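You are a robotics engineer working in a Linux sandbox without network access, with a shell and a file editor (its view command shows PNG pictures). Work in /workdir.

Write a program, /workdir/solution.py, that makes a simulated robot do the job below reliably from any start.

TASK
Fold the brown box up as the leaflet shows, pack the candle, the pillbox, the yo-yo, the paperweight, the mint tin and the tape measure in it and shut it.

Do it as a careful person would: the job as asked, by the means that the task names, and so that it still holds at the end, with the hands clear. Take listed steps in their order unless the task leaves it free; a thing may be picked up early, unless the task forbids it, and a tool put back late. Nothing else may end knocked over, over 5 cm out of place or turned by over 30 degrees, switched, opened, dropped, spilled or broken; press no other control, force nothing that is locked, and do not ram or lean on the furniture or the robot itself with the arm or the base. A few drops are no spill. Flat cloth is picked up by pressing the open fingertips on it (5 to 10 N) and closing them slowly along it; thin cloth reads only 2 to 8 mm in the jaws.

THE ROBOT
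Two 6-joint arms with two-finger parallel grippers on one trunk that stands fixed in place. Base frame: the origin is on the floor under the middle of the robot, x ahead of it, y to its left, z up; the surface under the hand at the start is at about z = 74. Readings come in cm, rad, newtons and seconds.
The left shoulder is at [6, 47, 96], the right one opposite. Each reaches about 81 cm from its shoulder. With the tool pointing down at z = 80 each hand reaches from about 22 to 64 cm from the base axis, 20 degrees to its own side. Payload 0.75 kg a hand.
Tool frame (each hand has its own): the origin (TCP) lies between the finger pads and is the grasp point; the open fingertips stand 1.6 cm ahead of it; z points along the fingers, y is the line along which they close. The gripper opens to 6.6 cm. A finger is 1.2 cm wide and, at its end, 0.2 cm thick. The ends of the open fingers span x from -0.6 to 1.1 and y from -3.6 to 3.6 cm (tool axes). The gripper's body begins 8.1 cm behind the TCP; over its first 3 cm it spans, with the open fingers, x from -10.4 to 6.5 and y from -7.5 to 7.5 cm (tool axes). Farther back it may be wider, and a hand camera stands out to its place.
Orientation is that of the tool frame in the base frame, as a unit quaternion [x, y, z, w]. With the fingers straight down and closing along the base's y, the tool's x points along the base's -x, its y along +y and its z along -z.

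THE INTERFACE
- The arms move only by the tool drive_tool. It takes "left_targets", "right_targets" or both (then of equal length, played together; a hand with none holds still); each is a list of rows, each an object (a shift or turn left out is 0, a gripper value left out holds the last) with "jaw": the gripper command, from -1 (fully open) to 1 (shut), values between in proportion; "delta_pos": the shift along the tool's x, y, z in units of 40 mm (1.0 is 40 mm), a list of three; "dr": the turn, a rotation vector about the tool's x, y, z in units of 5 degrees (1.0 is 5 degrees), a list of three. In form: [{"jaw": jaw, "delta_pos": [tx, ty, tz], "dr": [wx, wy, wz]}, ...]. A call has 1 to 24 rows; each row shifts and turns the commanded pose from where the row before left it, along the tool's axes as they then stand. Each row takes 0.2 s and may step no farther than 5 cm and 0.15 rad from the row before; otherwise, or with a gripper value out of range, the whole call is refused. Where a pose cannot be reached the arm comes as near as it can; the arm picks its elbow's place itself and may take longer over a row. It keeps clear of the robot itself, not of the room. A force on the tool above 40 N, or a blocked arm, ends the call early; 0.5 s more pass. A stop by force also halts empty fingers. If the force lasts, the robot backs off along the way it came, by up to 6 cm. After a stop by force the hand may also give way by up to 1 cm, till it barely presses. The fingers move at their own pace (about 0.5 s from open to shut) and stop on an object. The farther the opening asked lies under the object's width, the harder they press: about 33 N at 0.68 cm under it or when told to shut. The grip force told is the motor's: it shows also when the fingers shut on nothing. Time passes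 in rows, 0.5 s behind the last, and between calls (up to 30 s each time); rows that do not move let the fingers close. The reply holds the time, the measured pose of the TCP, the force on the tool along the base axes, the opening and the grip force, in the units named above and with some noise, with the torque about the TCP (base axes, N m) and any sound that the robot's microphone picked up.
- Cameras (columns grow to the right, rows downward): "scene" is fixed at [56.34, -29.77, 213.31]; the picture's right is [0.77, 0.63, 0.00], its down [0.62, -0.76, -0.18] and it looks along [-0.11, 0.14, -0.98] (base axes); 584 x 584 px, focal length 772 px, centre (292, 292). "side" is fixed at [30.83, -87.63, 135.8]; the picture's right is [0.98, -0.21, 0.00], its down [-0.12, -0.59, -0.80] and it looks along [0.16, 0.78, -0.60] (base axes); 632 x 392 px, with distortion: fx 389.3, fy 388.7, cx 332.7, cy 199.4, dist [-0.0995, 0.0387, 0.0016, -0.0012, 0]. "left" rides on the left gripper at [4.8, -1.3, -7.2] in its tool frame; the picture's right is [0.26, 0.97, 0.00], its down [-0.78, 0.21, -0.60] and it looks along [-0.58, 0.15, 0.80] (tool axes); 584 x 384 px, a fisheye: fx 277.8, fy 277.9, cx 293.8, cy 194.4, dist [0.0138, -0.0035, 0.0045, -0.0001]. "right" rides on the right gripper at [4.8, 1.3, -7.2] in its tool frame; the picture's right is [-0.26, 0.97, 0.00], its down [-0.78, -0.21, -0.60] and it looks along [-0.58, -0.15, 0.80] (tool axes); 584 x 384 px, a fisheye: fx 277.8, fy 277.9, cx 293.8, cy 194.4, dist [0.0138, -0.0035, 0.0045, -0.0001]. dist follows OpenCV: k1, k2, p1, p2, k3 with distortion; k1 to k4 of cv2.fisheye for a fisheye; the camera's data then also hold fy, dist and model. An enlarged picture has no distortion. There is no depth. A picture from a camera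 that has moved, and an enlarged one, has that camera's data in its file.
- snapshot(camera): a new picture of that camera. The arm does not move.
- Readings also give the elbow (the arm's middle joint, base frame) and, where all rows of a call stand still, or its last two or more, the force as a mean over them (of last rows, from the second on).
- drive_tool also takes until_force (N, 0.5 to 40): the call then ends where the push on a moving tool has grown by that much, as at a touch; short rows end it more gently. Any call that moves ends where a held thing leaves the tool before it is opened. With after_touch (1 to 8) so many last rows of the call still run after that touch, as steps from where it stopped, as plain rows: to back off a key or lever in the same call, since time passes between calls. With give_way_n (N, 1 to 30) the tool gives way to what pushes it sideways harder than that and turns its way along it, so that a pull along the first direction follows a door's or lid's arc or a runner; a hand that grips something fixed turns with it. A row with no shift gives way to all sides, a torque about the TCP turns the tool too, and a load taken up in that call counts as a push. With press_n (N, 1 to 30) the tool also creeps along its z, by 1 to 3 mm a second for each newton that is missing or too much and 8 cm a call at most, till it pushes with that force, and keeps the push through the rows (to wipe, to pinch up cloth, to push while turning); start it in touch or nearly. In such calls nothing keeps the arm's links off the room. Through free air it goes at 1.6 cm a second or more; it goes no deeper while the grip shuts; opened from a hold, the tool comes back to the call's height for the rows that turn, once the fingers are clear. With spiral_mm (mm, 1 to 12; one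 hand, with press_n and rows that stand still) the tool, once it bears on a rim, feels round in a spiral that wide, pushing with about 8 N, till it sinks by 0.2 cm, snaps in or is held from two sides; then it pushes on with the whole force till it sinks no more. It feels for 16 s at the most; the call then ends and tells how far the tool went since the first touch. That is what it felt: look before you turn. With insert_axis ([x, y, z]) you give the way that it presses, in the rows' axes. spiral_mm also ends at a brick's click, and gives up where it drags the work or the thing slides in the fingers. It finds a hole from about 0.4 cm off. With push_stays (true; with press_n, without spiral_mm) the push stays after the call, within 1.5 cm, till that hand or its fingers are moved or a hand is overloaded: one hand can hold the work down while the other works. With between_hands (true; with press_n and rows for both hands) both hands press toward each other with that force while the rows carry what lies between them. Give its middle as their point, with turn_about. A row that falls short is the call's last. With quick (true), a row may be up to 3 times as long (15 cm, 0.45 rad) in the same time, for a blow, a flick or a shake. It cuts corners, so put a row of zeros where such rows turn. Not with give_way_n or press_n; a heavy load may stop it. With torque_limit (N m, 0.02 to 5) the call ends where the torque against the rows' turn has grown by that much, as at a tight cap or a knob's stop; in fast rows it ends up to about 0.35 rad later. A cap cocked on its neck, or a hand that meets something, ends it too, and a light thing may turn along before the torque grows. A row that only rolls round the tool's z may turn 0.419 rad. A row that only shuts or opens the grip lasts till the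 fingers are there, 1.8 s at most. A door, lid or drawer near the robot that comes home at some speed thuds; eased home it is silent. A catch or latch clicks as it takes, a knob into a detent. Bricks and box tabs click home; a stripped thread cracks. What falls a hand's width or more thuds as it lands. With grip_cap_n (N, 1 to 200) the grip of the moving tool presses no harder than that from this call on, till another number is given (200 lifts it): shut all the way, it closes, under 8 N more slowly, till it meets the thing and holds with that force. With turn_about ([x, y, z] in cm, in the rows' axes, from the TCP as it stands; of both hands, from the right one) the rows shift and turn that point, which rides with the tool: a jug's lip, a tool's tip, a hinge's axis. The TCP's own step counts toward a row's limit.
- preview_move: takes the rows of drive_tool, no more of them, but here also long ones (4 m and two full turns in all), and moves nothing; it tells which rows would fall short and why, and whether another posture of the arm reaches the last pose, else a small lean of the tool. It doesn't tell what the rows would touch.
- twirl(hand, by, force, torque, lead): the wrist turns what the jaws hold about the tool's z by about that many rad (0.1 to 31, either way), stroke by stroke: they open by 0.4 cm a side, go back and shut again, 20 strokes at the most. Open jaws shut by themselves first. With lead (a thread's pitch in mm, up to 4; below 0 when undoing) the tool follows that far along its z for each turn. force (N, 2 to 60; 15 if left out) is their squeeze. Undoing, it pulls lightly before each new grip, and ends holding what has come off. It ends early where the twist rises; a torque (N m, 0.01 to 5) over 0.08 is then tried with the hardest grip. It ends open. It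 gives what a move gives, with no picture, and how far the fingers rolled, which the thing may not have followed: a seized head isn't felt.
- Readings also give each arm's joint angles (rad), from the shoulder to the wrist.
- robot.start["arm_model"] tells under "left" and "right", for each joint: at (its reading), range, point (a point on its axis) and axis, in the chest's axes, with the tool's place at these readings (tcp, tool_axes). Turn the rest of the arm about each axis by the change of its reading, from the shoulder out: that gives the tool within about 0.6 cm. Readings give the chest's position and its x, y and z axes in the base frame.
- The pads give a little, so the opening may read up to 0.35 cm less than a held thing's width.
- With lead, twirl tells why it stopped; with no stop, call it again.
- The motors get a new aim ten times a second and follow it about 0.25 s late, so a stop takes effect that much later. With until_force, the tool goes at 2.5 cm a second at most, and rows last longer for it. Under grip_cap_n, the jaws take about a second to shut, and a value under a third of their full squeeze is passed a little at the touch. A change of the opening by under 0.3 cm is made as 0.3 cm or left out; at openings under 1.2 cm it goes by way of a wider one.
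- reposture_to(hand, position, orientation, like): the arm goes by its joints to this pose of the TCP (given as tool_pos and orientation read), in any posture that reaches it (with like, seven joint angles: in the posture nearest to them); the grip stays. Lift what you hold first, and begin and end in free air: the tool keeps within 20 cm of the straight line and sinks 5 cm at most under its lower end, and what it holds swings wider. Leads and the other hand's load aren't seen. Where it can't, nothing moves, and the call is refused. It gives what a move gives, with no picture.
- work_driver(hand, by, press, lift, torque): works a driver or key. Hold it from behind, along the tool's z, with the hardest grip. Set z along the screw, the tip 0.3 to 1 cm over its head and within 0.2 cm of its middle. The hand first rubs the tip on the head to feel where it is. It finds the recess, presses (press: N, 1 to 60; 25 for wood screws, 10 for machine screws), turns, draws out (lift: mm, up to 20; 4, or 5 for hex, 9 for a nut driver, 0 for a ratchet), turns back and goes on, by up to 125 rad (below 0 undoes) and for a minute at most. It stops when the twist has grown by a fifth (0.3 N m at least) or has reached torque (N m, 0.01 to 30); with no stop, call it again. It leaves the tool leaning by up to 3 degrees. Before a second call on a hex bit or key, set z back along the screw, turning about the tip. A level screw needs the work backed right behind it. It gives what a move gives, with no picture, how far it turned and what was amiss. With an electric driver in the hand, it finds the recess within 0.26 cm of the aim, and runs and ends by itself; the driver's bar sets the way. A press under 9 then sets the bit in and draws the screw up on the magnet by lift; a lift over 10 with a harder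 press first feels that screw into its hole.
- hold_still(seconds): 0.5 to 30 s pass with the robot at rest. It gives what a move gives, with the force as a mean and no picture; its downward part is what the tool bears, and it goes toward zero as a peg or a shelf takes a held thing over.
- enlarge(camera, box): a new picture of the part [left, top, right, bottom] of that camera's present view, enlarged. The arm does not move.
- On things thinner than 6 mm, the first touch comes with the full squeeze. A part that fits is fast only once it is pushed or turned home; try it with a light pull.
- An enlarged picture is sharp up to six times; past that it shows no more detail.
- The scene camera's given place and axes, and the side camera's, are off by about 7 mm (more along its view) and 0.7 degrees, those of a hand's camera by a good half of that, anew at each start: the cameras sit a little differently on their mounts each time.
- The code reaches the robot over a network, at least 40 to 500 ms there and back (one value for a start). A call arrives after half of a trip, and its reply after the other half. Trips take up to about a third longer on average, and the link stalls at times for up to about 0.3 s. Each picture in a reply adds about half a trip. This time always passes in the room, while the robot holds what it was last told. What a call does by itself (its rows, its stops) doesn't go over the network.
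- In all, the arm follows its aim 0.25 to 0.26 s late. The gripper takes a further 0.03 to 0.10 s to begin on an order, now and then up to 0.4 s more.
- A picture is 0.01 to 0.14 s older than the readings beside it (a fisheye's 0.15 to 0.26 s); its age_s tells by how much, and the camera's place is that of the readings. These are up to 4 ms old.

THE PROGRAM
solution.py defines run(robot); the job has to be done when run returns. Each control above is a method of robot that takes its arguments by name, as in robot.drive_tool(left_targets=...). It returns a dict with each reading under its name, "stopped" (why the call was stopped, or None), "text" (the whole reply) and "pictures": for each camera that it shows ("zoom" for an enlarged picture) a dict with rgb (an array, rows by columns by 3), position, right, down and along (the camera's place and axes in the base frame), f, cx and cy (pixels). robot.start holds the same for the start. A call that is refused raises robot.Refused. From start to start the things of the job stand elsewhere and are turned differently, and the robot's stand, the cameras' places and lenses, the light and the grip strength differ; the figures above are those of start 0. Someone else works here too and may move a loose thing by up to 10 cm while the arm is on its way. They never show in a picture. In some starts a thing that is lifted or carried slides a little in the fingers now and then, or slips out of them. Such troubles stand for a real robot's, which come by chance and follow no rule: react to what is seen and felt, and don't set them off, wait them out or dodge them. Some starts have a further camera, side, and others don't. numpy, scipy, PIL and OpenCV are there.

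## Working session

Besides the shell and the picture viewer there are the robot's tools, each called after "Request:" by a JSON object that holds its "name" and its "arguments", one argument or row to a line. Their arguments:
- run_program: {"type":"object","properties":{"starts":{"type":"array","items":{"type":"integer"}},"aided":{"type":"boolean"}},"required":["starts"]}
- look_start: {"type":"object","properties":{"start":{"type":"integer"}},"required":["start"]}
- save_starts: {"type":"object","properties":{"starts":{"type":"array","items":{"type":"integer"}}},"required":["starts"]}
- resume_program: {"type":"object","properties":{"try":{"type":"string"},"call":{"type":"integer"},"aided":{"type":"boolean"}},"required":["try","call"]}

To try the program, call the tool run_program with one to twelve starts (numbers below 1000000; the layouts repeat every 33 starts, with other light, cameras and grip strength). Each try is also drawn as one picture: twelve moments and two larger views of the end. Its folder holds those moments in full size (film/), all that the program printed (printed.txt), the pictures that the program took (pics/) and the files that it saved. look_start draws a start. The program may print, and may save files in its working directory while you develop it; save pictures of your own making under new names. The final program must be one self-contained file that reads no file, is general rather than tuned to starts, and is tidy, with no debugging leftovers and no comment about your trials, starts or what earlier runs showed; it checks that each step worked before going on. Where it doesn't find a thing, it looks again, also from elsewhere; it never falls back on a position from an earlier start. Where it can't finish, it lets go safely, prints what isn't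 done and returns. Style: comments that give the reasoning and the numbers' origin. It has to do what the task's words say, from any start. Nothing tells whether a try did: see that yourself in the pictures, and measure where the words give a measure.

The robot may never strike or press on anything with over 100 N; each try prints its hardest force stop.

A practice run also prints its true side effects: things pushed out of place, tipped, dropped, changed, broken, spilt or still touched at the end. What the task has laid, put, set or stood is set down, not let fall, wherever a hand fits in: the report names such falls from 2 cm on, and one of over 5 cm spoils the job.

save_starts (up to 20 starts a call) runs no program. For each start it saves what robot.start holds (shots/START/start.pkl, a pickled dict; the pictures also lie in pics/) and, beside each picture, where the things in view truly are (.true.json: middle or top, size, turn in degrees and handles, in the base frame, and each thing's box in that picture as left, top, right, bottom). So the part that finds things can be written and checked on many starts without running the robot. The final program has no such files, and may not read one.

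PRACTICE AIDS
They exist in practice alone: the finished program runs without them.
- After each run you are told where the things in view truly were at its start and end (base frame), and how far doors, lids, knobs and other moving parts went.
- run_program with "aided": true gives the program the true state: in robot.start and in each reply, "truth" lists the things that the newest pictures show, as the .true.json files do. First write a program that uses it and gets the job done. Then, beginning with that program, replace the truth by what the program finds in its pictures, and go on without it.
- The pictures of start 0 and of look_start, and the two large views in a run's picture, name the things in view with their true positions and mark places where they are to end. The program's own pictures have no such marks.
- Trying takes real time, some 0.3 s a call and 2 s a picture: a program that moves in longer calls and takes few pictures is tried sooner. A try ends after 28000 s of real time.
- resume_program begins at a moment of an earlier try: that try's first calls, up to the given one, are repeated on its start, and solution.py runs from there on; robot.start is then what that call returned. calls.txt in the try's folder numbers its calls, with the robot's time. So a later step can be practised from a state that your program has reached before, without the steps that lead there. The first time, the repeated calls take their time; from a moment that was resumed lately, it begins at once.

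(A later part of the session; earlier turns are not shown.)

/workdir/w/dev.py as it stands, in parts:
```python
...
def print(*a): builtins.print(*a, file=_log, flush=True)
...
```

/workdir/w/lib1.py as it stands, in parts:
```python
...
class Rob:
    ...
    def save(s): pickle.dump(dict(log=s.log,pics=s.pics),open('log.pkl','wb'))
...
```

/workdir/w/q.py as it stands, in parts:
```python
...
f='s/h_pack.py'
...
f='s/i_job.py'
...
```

View /workdir/runs/136_start254/film.png

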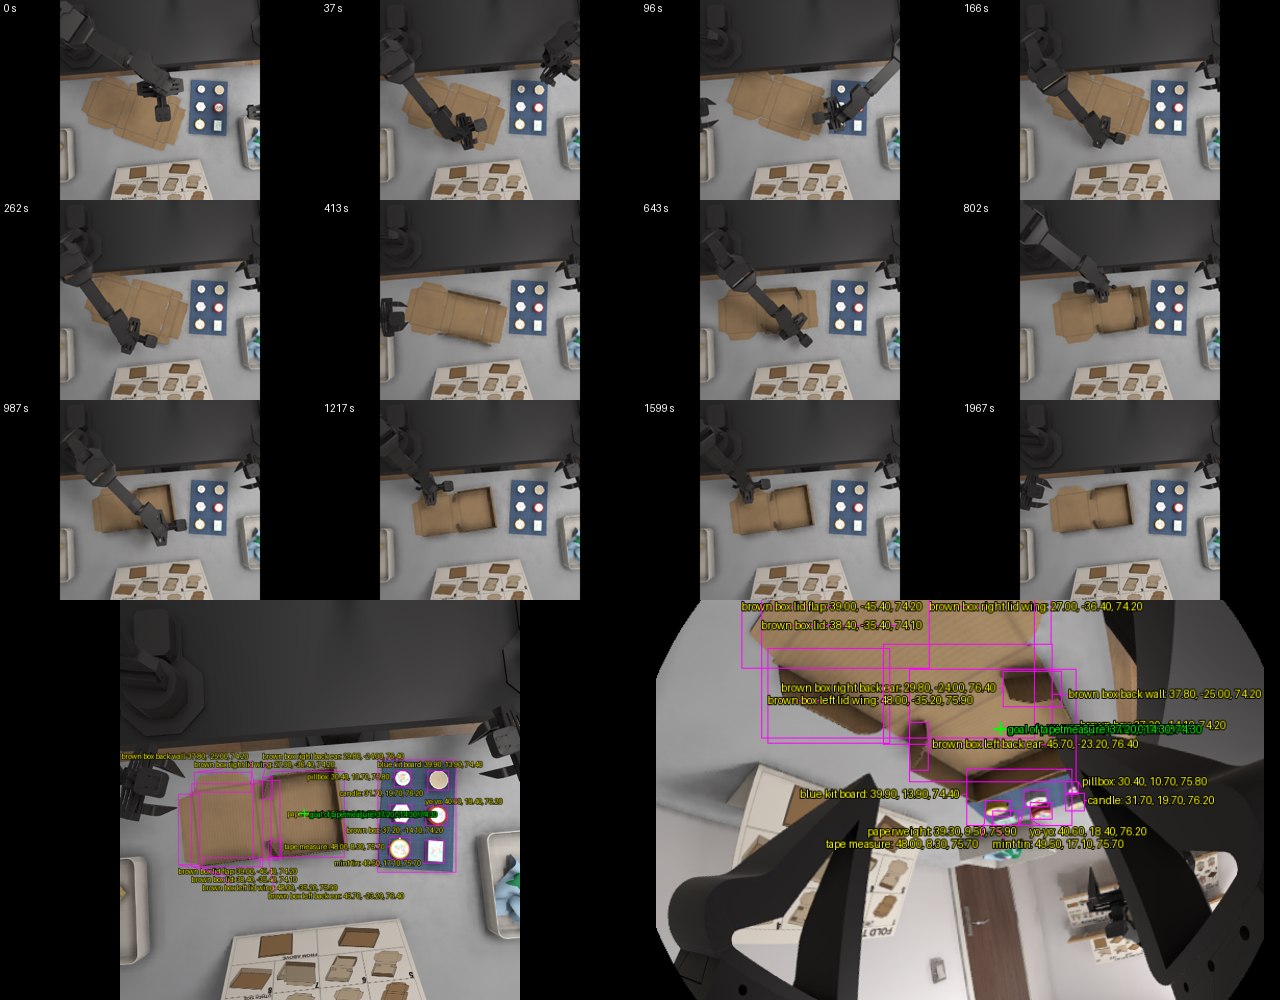

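View /workdir/runs/136_start252/film.png

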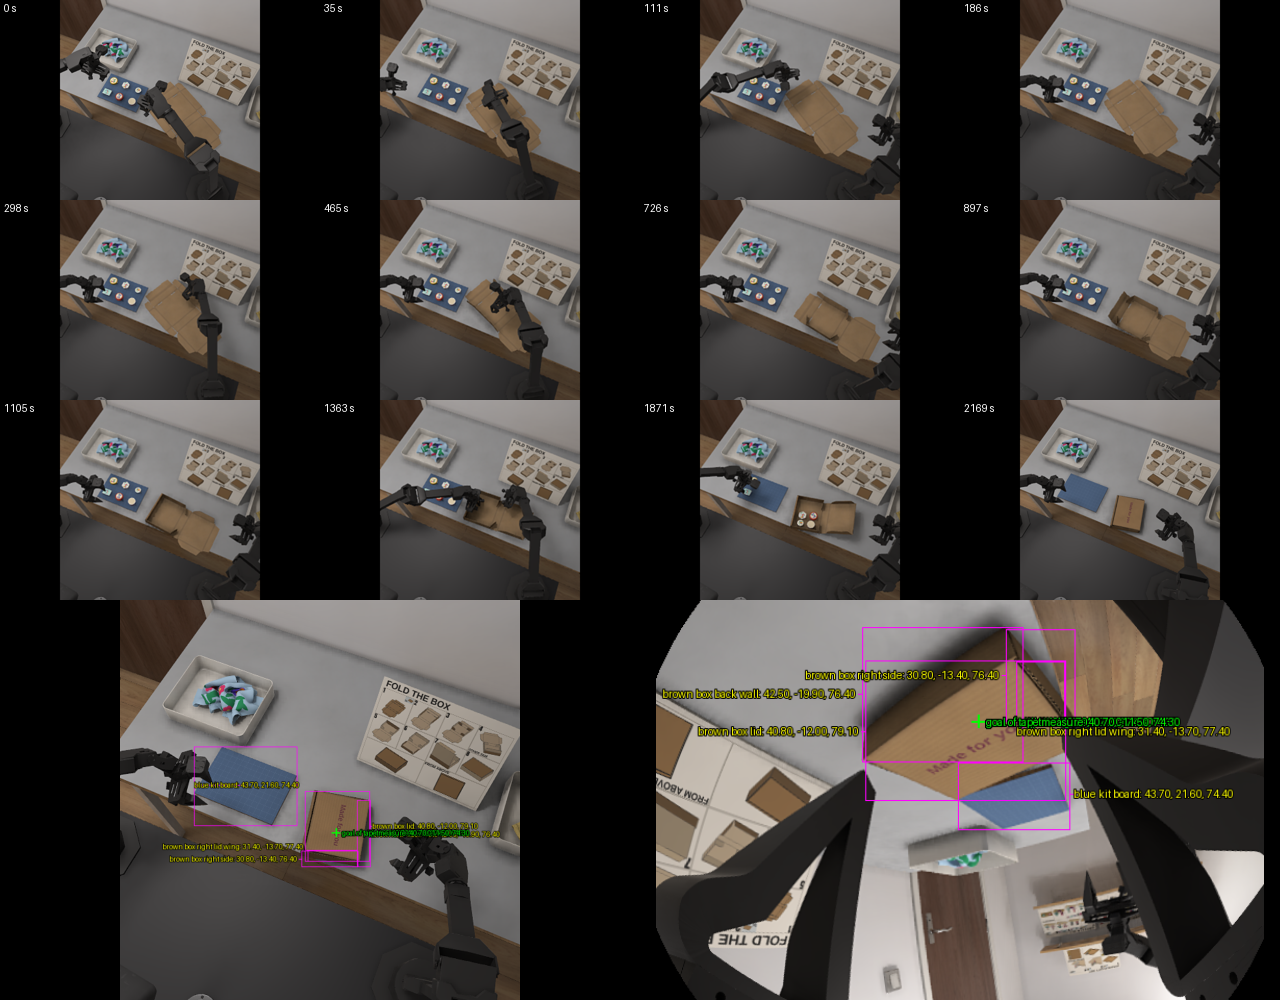

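```bash
cd /workdir && sed -n 60,260p s/g_steps.py; python3 - <<'EOF'
from PIL import Image
import glob,re
fs=sorted(glob.glob('runs/136_start254/pics/*.png'),key=lambda f:int(re.search(r'/(\d+)_',f)[1]))
print([f.split('/')[-1][:-4] for f in fs if int(re.search(r'/(\d+)_',f)[1])>520])
EOF
```

```text
FLAPS = {"far side": Flap(PANELS["far side"].hinge, X, 4.55, -1),
         "near side": Flap(PANELS["near side"].hinge, -X, 4.55, 1),
         "far wing": Flap(PANELS["far wing"].hinge, X, 3.79, -1),
         "near wing": Flap(PANELS["near wing"].hinge, -X, 3.79, 1),
         "tuck": Flap(PANELS["tuck"].hinge, -Y, 3.74, -1),
         "wall top": Flap(vec(0, 13.5, CARD / 2), Y, 4.62, 1)}      # its two creases act as one


def bend_of(box):
    return box.angles["wall top"] + box.angles["inner wall"]


def resting(bent):
    """The angle to which a crease springs back after it was bent so far."""
    return max(0.55 * bent - 4.6, 0)


class Fold(Step):
    """Fold a flap with one hand: the inner fingertip holds the card down, the outer finger folds."""
    tries = 18
    ROLL = 48           # the hand rolls outward no farther, or its finger rail meets the table
    PAD_LEAN = 6        # a finger's inner face falls back from its tip by this angle

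    def __init__(self, hinge, wanted, least, bend_to):
        """The flap is to rest at `wanted` degrees, for which it is bent to `bend_to`."""
        self.name, self.hinges, self.flap = f"folding the {hinge}", (hinge,), FLAPS[hinge]
        self.wanted, self.least, self.bend_to = wanted, least, bend_to
        self.felt = 0.0         # where the flap rests, going by how far the jaws carried it
        # The edge stays on the outer fingertip, as the crease breaks, if that starts `deeper` than the inner one
        # and grips `firmly`. On the front strip either would drag the inner one over the first of the two creases.
        self.two_creases = hinge == "wall top"
        self.deeper, self.firmly = (0.02, 11) if self.two_creases else (0.1, 14.5)
        self.lifts = 0          # how many were made in a row
        flap, signs = self.flap, (self.flap.sign, -self.flap.sign)
        self.lifting = Need("right", {
            (sign, lean, top): [self.pose(0.8, k, flap.length + 0.8, sign, lean) for k in (-6, top / 2, top)]
            for lean in (0, 10, -10) for top in (45, 40) for sign in signs})
        self.pinching = Need("right", {(sign, lean): [self.pose(*k, sign, lean) for k in (
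            (1.5, 0, WIDE), (1.5, 24, 5.5), (1.5, self.ROLL, 5), (3.9, 0, WIDE), (3.9, self.ROLL, 1))]
            for sign in signs for lean in (0, 10, -10, 18, -18)})

    def angle(self, box):
        """Pictures tell small angles only to about 10 degrees; there the feel decides, unless they belie it.

        Lifts that slipped may have raised the flap all the same, so with each of them the pictures count more."""
        seen = bend_of(box) if self.two_creases else box.angles[self.hinges[0]]
        doubt = (seen, 9, 4, 0)[min(self.lifts, 3)]
        return seen if seen >= 30 else max(self.felt * (self.felt < 40), seen - doubt, 0)

    def done(self, job):
        return self.angle(job.box) >= self.wanted

    def will_do(self, job):
        return self.angle(job.box) >= self.least

    def lies_flat(self, box):
        return self.angle(box) < 9      # the edge is then too low for a pad to get under it

    def needs(self, box):
        return [self.lifting, self.pinching] if self.lies_flat(box) else [self.pinching]

    def run(self, job):
        start = self.angle(job.box)
        self.lifts, self.felt = (self.lifts + 1) * self.lies_flat(job.box), 0.0
        if self.lifts:
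            self.lift(job, job.right)
        else:
            self.pinch(job, job.right, min(start, 100))

    def pose(self, inset, roll, width, sign, lean, opening=None, rise=0.0):
        """The inner fingertip stands `inset` inside the crease."""
        tip = self.flap.hinge - self.flap.out * inset + UP * CARD / 2
        # A fingertip that rolls or leans stands on its edge or corner, a little higher.
        raised = tip + UP * (rise + 0.15 * sin(roll) + 0.6 * abs(sin(lean)))
        return straddle(raised, self.flap.out, roll, width, sign, opening).pitched(lean * sign, tip)

    @contextlib.contextmanager
    def then_let_go(self, job, arm, inset, rise, sign, lean):
        """However the fold ends, the hand rolls back as it opens. That frees a fingertip which has dug into the
        card; drawn straight out, it would take the box along."""
        try:
            yield
        finally:
            roll = np.degrees(np.arcsin(sign * arm.pose().R[2, 1]))
            arm.unload(rise)
            arm.cap = 200
            rows = blend([(roll, arm.read("width")), (min(roll, 12), WIDE)], 8 if roll > 30 else 4)
            # The jaws act a row sooner than the arm, and would jab the lower fingertip down.
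            arm.follow(job.world(self.pose(inset, k, gap, sign, lean, earlier, rise))
                       for (k, gap), earlier in zip([*rows[1:], rows[-1]], rows[:, 1]))
            # Only the table levers the card off the tip. Friction leaves the hand under 0.5 cm off its goal;
            # twice that means the robot holds a higher command than reckoned.
            if arm.pose().p[2] > arm.goal.p[2] + 0.9:
                arm.sent = arm.command()
                arm.stay(3)

    def lift(self, job, arm):
        """Pinch the flat flap between its cut edge and a fingertip inside its crease, and roll it up."""
        sign, lean, top = job.way(self.lifting)
        width = min(self.flap.length + 2.1, WIDE)
        # The outer tip stands on the table to get all of the 3 mm edge; the inner one comes down as the jaws close.
        step_down = CARD - 0.03 + self.deeper
        roll = -np.degrees(step_down / width)

        def pose(roll, gap=width, opening=None, rise=0.0):
            inset = (width + gap) / 2 - self.flap.length - 0.45     # the outer tip starts 0.45 cm off the edge
            return job.world(self.pose(inset, roll, gap, sign, lean, opening, rise + max(-sin(roll) * gap - CARD, 0)))

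        job.hover(arm, job.box.own(pose(roll, opening=width)))
        arm.line(pose(roll, rise=0.6))
        arm.settle()
        arm.push = -5 * UP
        arm.line(pose(roll), step=0.4)
        arm.bear(27)
        for _ in range(2):
            roll -= np.degrees(step_down / width + sign * arm.pose().R[2, 1])
            arm.follow([pose(roll)] * 2)
        # While both tips share the push, a harder grip would drag the inner one over the card.
        held = arm.grip(0, cap=11)
        if self.two_creases and held < self.flap.length + 0.4:
            self.deeper -= 0.03     # the inner wall's crease must not break first; the other would then stay flat
            raise Snag("the inner fingertip slid over the crease")
        with self.then_let_go(job, arm, 0, 0.6, sign, lean):
            # The crease resists most just before it breaks, and more so if hurried, so the first rows are short.
            for goal, rows in ((4, 3), (14, 4), (22, 2), (30, 2), (top, 3)):
                arm.ease_off()
                arm.follow(pose(k, held) for k in np.linspace(roll, goal, rows + 1)[1:])
                roll, arm.cap = goal, self.firmly
                if goal == 4 and self.lifts > 1 and not self.two_creases:
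                    arm.stay(4)     # after a slip, the firmer grip gets the second that it needs to build up
                # An inner fingertip that slides as far as the crease catches there, and the lift can go on.
                narrowest = min(held, self.flap.length + 0.5 * self.two_creases) - 0.5 - roll / 60
                if arm.read("width") < narrowest or arm.read("finger_force") < 3:
                    break
                self.felt = resting(1.3 * (roll + 3))   # the flap is a shorter lever than the pinch, and turns more
        if self.felt < 5 and not self.two_creases:
            # The pinch holds best with the inner tip come down about 0.4 cm inside the crease.
            self.deeper = np.clip(self.deeper + 0.04 * (held - self.flap.length - 0.4), 0, 0.2)
            self.firmly = min(self.firmly + 1.5, 19)

    def pinch_plan(self, inset, start):
        """Rows of flap angle, hand roll and opening that keep the flap's edge on one spot of the outer pad."""
        def outer_face(angle):      # root, direction and edge, seen from the inner fingertip
            way = vec(cos(angle), sin(angle))
            root = vec(inset + way[1] * CARD / 2, -(way[0] + 1) * CARD / 2)
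            return root, way, root + self.flap.length * way

        spot, roll, rows = min(outer_face(start)[2][1], 2.2), 0.0, []
        for angle in np.linspace(start, self.bend_to, int(max(self.bend_to - start, 0) / 5) + 2):
            edge = outer_face(min(angle, 125))[2]
            follows = np.arctan2(edge[1], edge[0]) - np.arcsin(min(spot / np.linalg.norm(edge), 0.99))
            roll = min(self.ROLL, max(roll, np.degrees(follows)))
            hand = np.array([(cos(roll), sin(roll)), (-sin(roll), cos(roll))])
            root, way, edge = (hand @ k for k in outer_face(angle))
            width = edge[0] - max(edge[1], 0) * np.tan(np.radians(self.PAD_LEAN))
            if root[1] < 0 < way[1] - 1e-3:     # past upright it is the fingertip that bears on the face
                width = max(width * (edge[1] > 0), root[0] - way[0] * root[1] / way[1])
            # With the flap nearly in line with the pinch, closing would only crush it.
            if rows and (width < 0.5 or (roll == self.ROLL and angle - roll < 42 and angle < 95)):
                break
            rows.append((angle, roll, width))
        return np.array(rows)

    def pinch(self, job, arm, start):
        """Stand the inner fingertip inside the crease and close the outer finger over the raised flap."""
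        sign, lean = job.way(self.pinching)
        if start >= self.wanted - 4:
            self.wanted -= 2        # a crease that comes this near may have given all it can
        inset = min(3.9, WIDE - 0.5 - self.flap.length * cos(start) - sin(start) * CARD / 2)
        plan = self.pinch_plan(inset, start)
        _, roll, width = plan[0]

        def pose(roll, width, opening, rise=0.0):
            return self.pose(inset, roll, width, sign, lean, opening, rise)

        job.hover(arm, pose(roll, WIDE, WIDE))
        arm.line(job.world(pose(roll, WIDE, WIDE, 0.5)))
        arm.settle(0.12, 2)
        arm.push = -5 * UP
        arm.line(job.world(pose(roll, WIDE, WIDE)))
        arm.bear(22)
        arm.cap = 10
        arm.follow(job.world(pose(roll, *k)) for k in blend([(WIDE, WIDE), (width, width - 0.8)], 3)[1:])
        stalled = 0.4 + np.clip(arm.read("width") - width, 0, 0.5)      # the jaws may be off the plan from the start
        with self.then_let_go(job, arm, inset, 0.4, sign, lean):
            for first in range(1, len(plan), 5):
                # The jaws are asked for less than the plan so that they press; the flap holds them back by `lag`.
                part, lag = plan[first:first + 5], np.clip(arm.read("width") - arm.opening, 0, 0.8)
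                asked = np.maximum(part[:, 2] - np.where(part[:, 0] < 100, 0.8, 0.3), 0)
                arm.cap = 10 if part[0, 0] < 100 else 20
                arm.ease_off()
                arm.follow(job.world(pose(roll, min(k + lag, width), k)) for (_, roll, width), k in zip(part, asked))
                angle, roll, width = part[-1]
                if arm.read("width") > width + stalled:
                    break
                if arm.read("finger_force") > 3:
                    self.felt = resting(angle)


class Ear(Step):
[]
```

```bash
cd /workdir && python3 - <<'EOF'
from PIL import Image
import glob,re
def num(f): return int(re.search(r'/(\d+)_',f)[1])
fs=sorted(glob.glob('runs/136_start254/pics/*_right.png'),key=num)
fs=[f for f in fs if num(f)>560]
sel=[fs[i] for i in (0,1,2,3,len(fs)//2,len(fs)-1)]
print(sel)
W=Image.new('RGB',(584*3,384*2+584))
for i,f in enumerate(sel): W.paste(Image.open(f).convert('RGB'),(584*(i%3),384*(i//3)))
for i,f in enumerate(['runs/136_start254/film/09_1217s.png','runs/136_start254/film/10_1599s.png']):
    W.paste(Image.open(f).convert('RGB').resize((584,584)),(584*i,768))
f=sorted(glob.glob('runs/136_start252/pics/*_zoom.png'),key=num)[-1]
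W.paste(Image.open(f).convert('RGB').resize((584,584)),(584*2,768))
W.save('w/look136.png')
EOF
```

```text
Traceback (most recent call last):
  File "<stdin>", line 6, in <module>
IndexError: list index out of range
```

View /workdir/w/look136.png

```text
The path /workdir/w/look136.png does not exist. Please provide a valid path.
```

```bash
cd /workdir && python3 - <<'EOF'
from PIL import Image
import glob,re
def num(f): return int(f.split('/')[-1].split('_')[0])
fs=sorted(glob.glob('runs/136_start254/pics/*_right.png'),key=num)
fs=[f for f in fs if num(f)>500]
print([num(f) for f in fs])
sel=[fs[i] for i in (2,3,4,5,len(fs)//2,len(fs)-2)]
print(sel)
W=Image.new('RGB',(584*3,384*2+584))
for i,f in enumerate(sel): W.paste(Image.open(f).convert('RGB'),(584*(i%3),384*(i//3)))
for i,f in enumerate(['runs/136_start254/film/09_1217s.png','runs/136_start254/film/10_1599s.png']):
    W.paste(Image.open(f).convert('RGB').resize((584,584)),(584*i,768))
f=sorted(glob.glob('runs/136_start252/pics/*_zoom.png'),key=num)[-1]
W.paste(Image.open(f).convert('RGB').resize((584,584)),(584*2,768))
W.save('w/look136.png')
EOF
awk 'NR>=540 && NR<=720{printf "%s:%s:%s ", $1,$2,substr($4,1,2)}' runs/136_start254/calls.txt
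```

```text
[513, 538, 561, 574, 596, 616, 631, 653, 674, 697, 719, 734, 756, 779, 793, 816, 838, 853, 875, 898, 912, 935, 957, 971, 994, 1016, 1031, 1054, 1076]
['runs/136_start254/pics/561_right.png', 'runs/136_start254/pics/574_right.png', 'runs/136_start254/pics/596_right.png', 'runs/136_start254/pics/616_right.png', 'runs/136_start254/pics/793_right.png', 'runs/136_start254/pics/1054_right.png']
540:1052.0:dr 541:1052.4:en 542:1054.5:dr 543:1055.5:dr 544:1056.6:dr 545:1057.9:dr 546:1059.2:dr 547:1060.5:dr 548:1061.7:dr 549:1063.0:dr 550:1064.3:dr 551:1065.6:dr 552:1071.7:dr 553:1073.5:dr 554:1075.2:dr 555:1076.4:dr 556:1078.5:dr 557:1082.7:dr 558:1083.0:en 559:1083.6:sn 560:1095.7:dr 561:1099.4:dr 562:1099.8:en 563:1102.2:dr 564:1103.8:dr 565:1105.4:dr 566:1106.5:dr 567:1107.5:dr 568:1108.6:dr 569:1111.0:dr 570:1115.8:dr 571:1119.9:dr 572:1120.3:en 573:1120.9:sn 574:1126.9:dr 575:1127.4:en 576:1129.5:dr 577:1130.5:dr 578:1131.6:dr 579:1132.9:dr 580:1134.2:dr 581:1135.4:dr 582:1136.7:dr 583:1138.0:dr 584:1139.3:dr 585:1140.5:dr 586:1146.6:dr 587:1148.1:dr 588:1149.8:dr 589:1151.9:dr 590:1153.1:dr 591:1155.2:dr 592:1159.8:dr 593:1160.2:en 594:1160.7:sn 595:1167.4:dr 596:1167.7:en 597:1169.8:dr 598:1171.1:dr 599:1172.2:dr 600:1173.5:dr 601:1174.8:dr 602:1176.1:dr 603:1177.4:dr 604:1178.7:dr 605:1180.0:dr 606:1181.3:dr 607:1182.6:dr 608:1184.8:dr 609:1186.6:dr 610:1189.2:dr 611:1190.5:dr 612:1192.0:dr 613:1195.3:dr 614:1195.7:en 615:1196.3:sn 616:1203.2:dr 617:1203.6:en 618:1205.7:dr 619:1206.8:dr 620:1207.9:dr 621:1209.0:dr 622:1210.2:dr 623:1211.5:dr 624:1212.8:dr 625:1214.1:dr 626:1215.3:dr 627:1216.6:dr 628:1217.8:dr 629:1219.2:dr 630:1225.4:dr 631:1227.1:dr 632:1228.8:dr 633:1230.2:dr 634:1232.2:dr 635:1236.7:dr 636:1237.0:en 637:1237.5:sn 638:1244.5:dr 639:1244.8:en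 640:1246.8:dr 641:1247.9:dr 642:1249.0:dr 643:1250.1:dr 644:1251.4:dr 645:1252.7:dr 646:1254.0:dr 647:1255.3:dr 648:1256.5:dr 649:1257.8:dr 650:1259.1:dr 651:1260.3:dr 652:1266.4:dr 653:1268.0:dr 654:1269.7:dr 655:1270.9:dr 656:1272.8:dr 657:1277.0:dr 658:1277.4:en 659:1277.9:sn 660:1290.1:dr 661:1293.9:dr 662:1294.2:en 663:1296.6:dr 664:1298.1:dr 665:1299.8:dr 666:1300.8:dr 667:1301.9:dr 668:1303.0:dr 669:1305.3:dr 670:1310.2:dr 671:1314.1:dr 672:1314.5:en 673:1315.1:sn 674:1319.9:dr 675:1320.3:en 676:1322.4:dr 677:1323.6:dr 678:1324.7:dr 679:1325.7:dr 680:1327.0:dr 681:1328.4:dr 682:1329.7:dr 683:1331.0:dr 684:1332.2:dr 685:1333.5:dr 686:1334.8:dr 687:1336.1:dr 688:1342.2:dr 689:1344.1:dr 690:1345.7:dr 691:1347.0:dr 692:1348.9:dr 693:1352.6:dr 694:1353.0:en 695:1353.6:sn 696:1359.2:dr 697:1359.7:en 698:1361.7:dr 699:1362.9:dr 700:1363.9:dr 701:1365.0:dr 702:1366.3:dr 703:1367.6:dr 704:1368.9:dr 705:1370.1:dr 706:1371.5:dr 707:1372.8:dr 708:1374.0:dr 709:1375.4:dr 710:1381.5:dr 711:1383.0:dr 712:1384.7:dr 713:1386.0:dr 714:1387.8:dr 715:1392.0:dr 716:1392.3:en 717:1392.9:sn 718:1404.1:dr 719:1407.6:dr 720:1408.0:en 
```

View /workdir/w/look136.png

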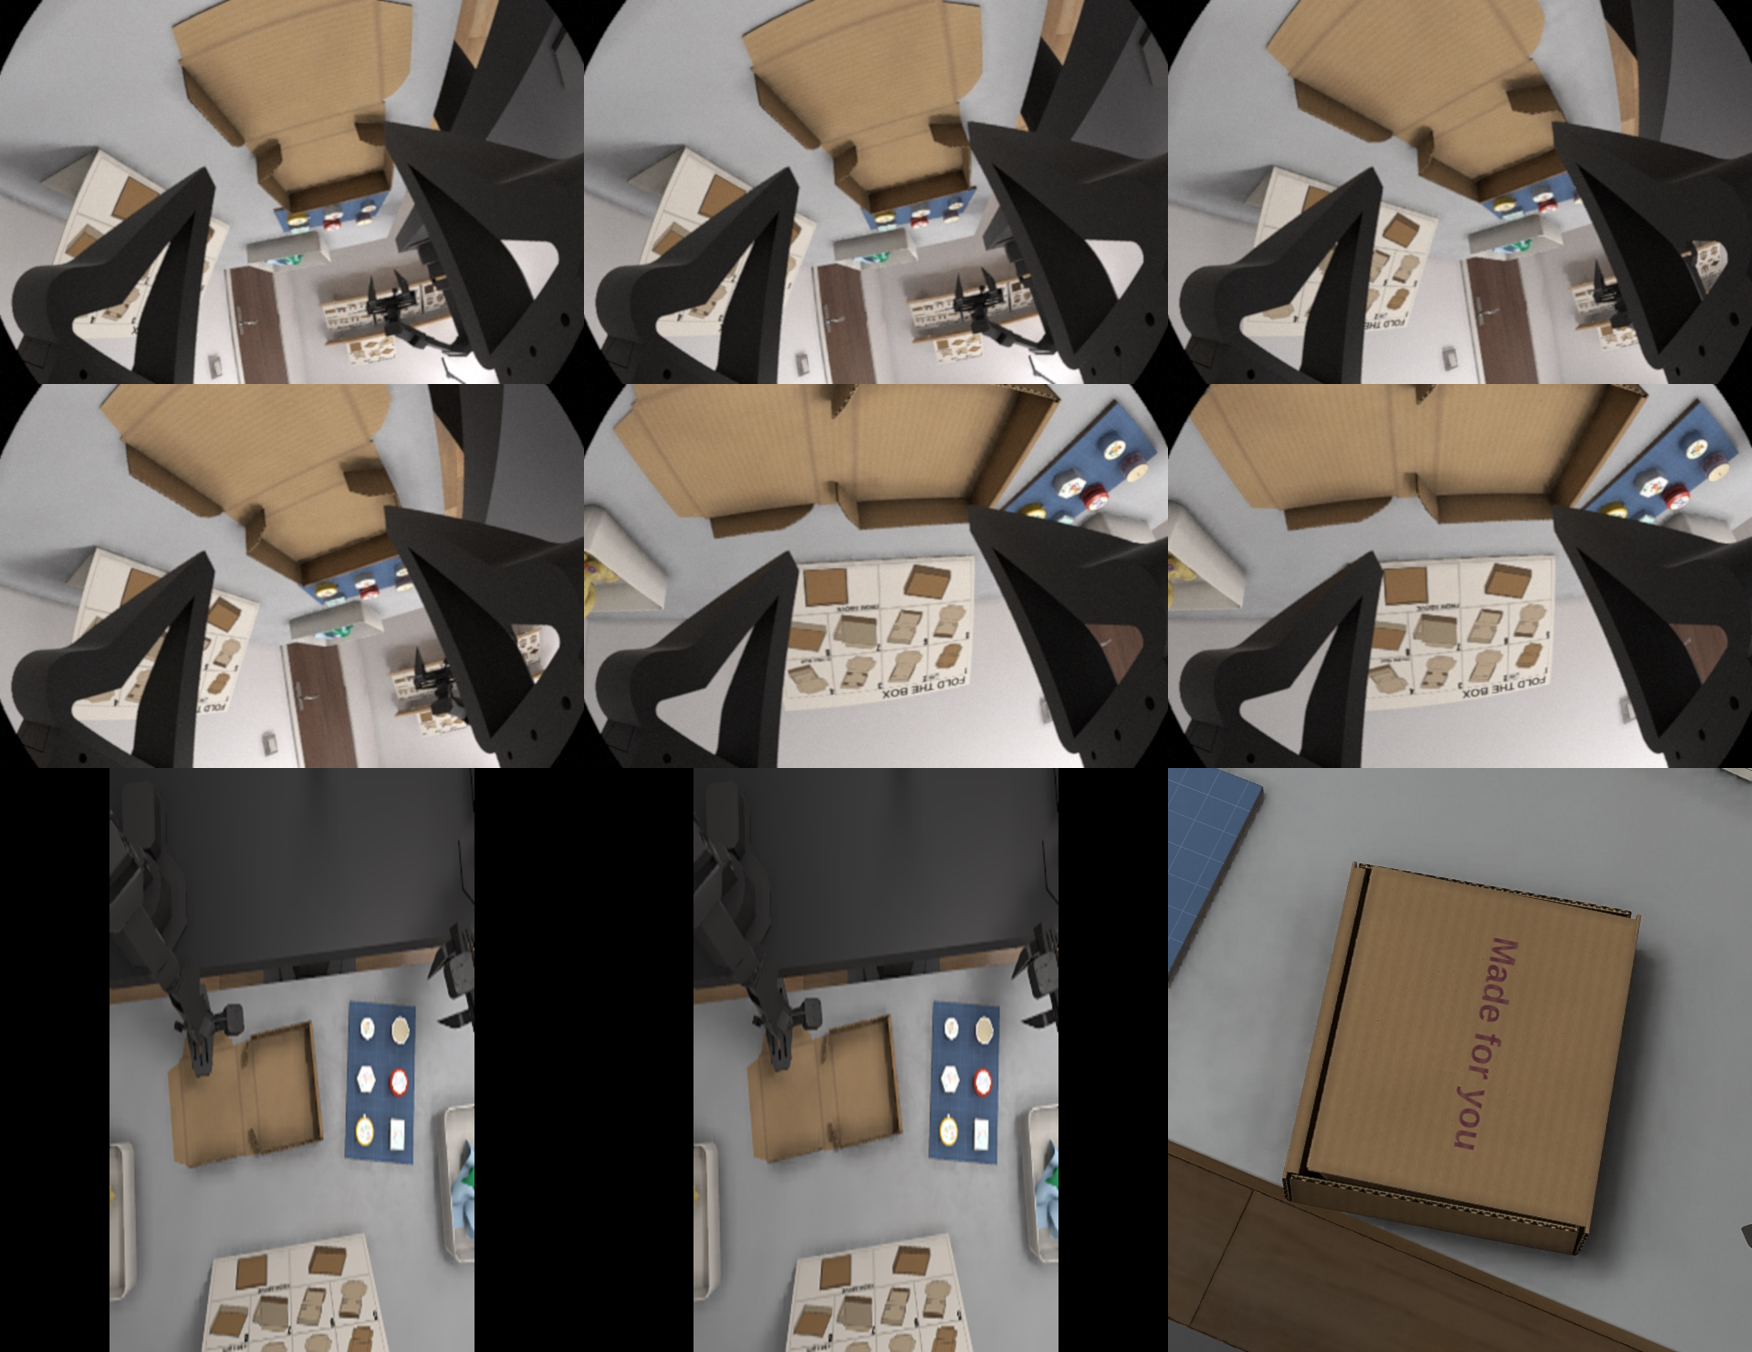

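```bash
cd /workdir && python3 - <<'EOF'
from PIL import Image, ImageDraw
import glob
def num(f): return int(f.split('/')[-1].split('_')[0])
W=Image.new('RGB',(400*4,400*3))
for i,s in enumerate([247,248,249,250,251,252,253,254,255,256,257,274]):
    f=sorted(glob.glob(f'runs/136_start{s}/pics/*_zoom.png'),key=num)[-1]
    im=Image.open(f).convert('RGB').resize((400,400)); ImageDraw.Draw(im).text((5,5),str(s),fill='yellow')
    W.paste(im,(400*(i%4),400*(i//4)))
W.save('w/ends136.png')
EOF
md5sum solution.py runs/136_start247/solution.py; grep -nE "open\(|truth|pickle|\.save\(|imwrite|start [0-9]+|TODO|debug" solution.py; grep -n "^import\|^from" solution.py
```

```text
d88bb8611803b68d7f12466f7002fc05  solution.py
d88bb8611803b68d7f12466f7002fc05  runs/136_start247/solution.py
13:import contextlib
14:import copy
15:import re
16:from typing import NamedTuple, Optional
18:import cv2
19:import numpy as np
20:from scipy.optimize import least_squares
21:from scipy.spatial import cKDTree
22:from scipy.spatial.transform import Rotation
```

View /workdir/w/ends136.png

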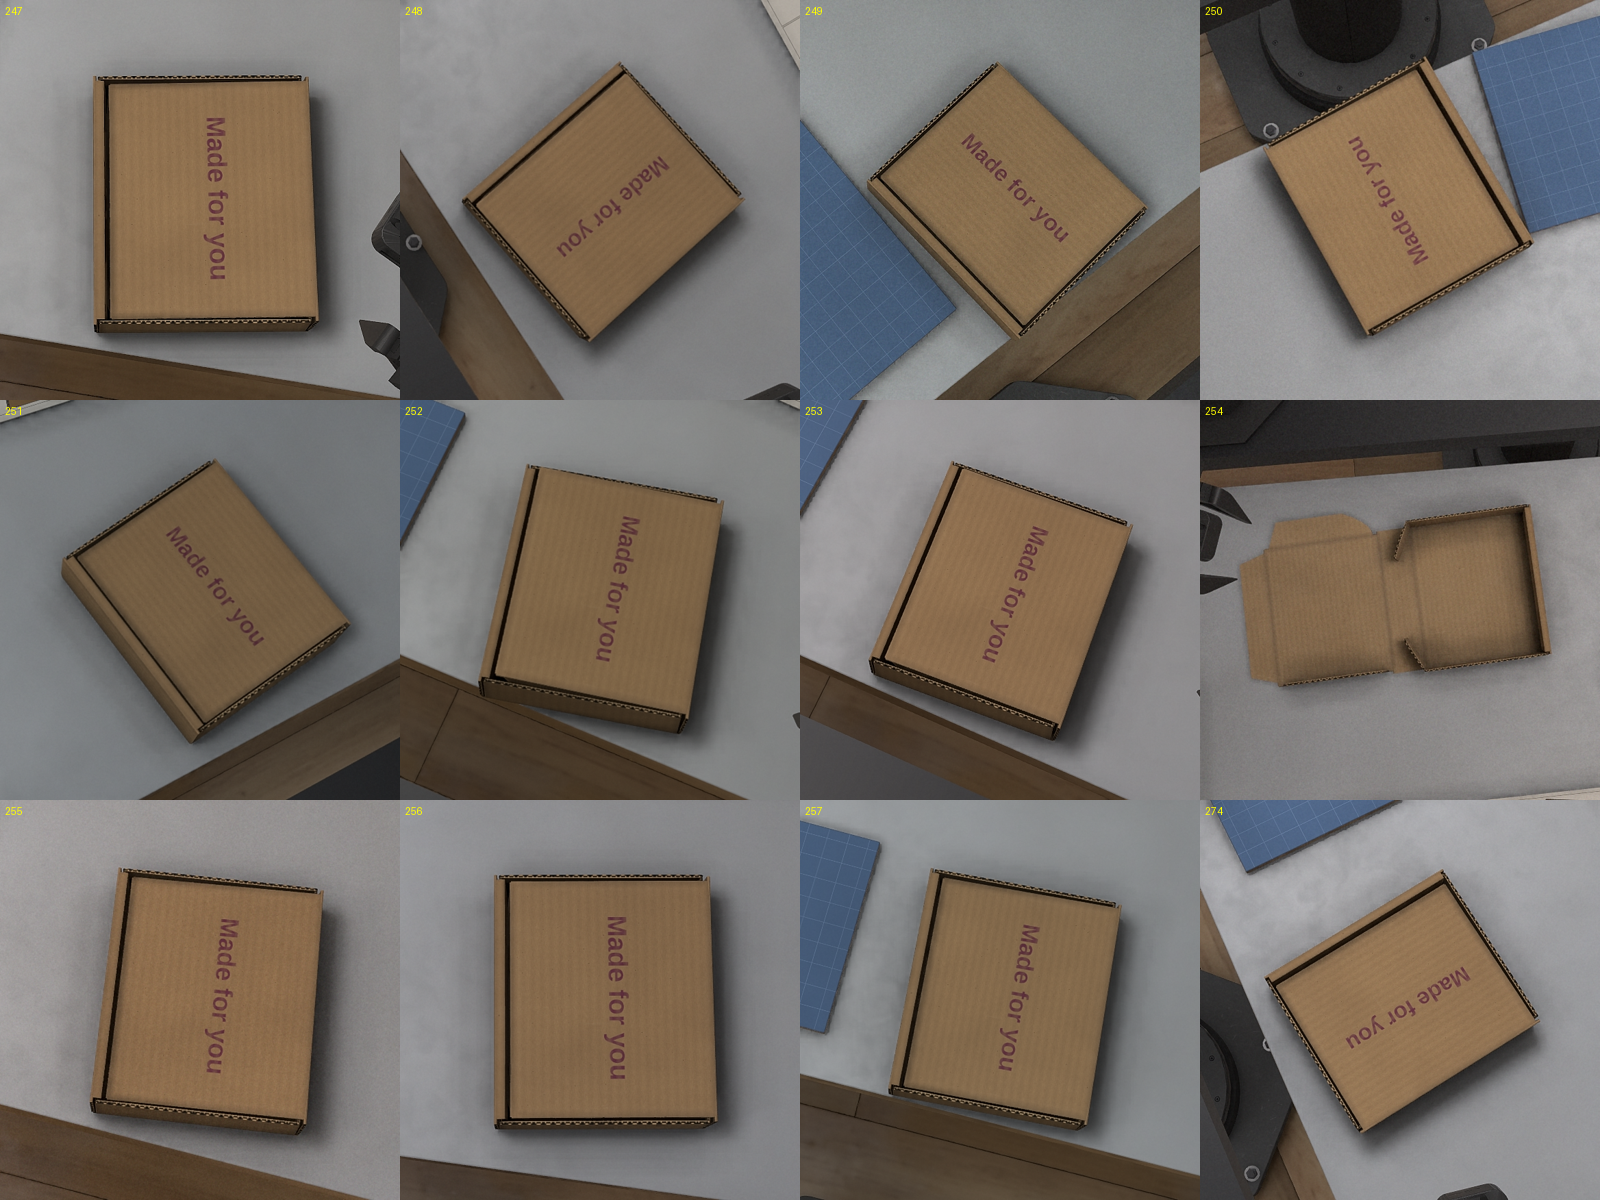

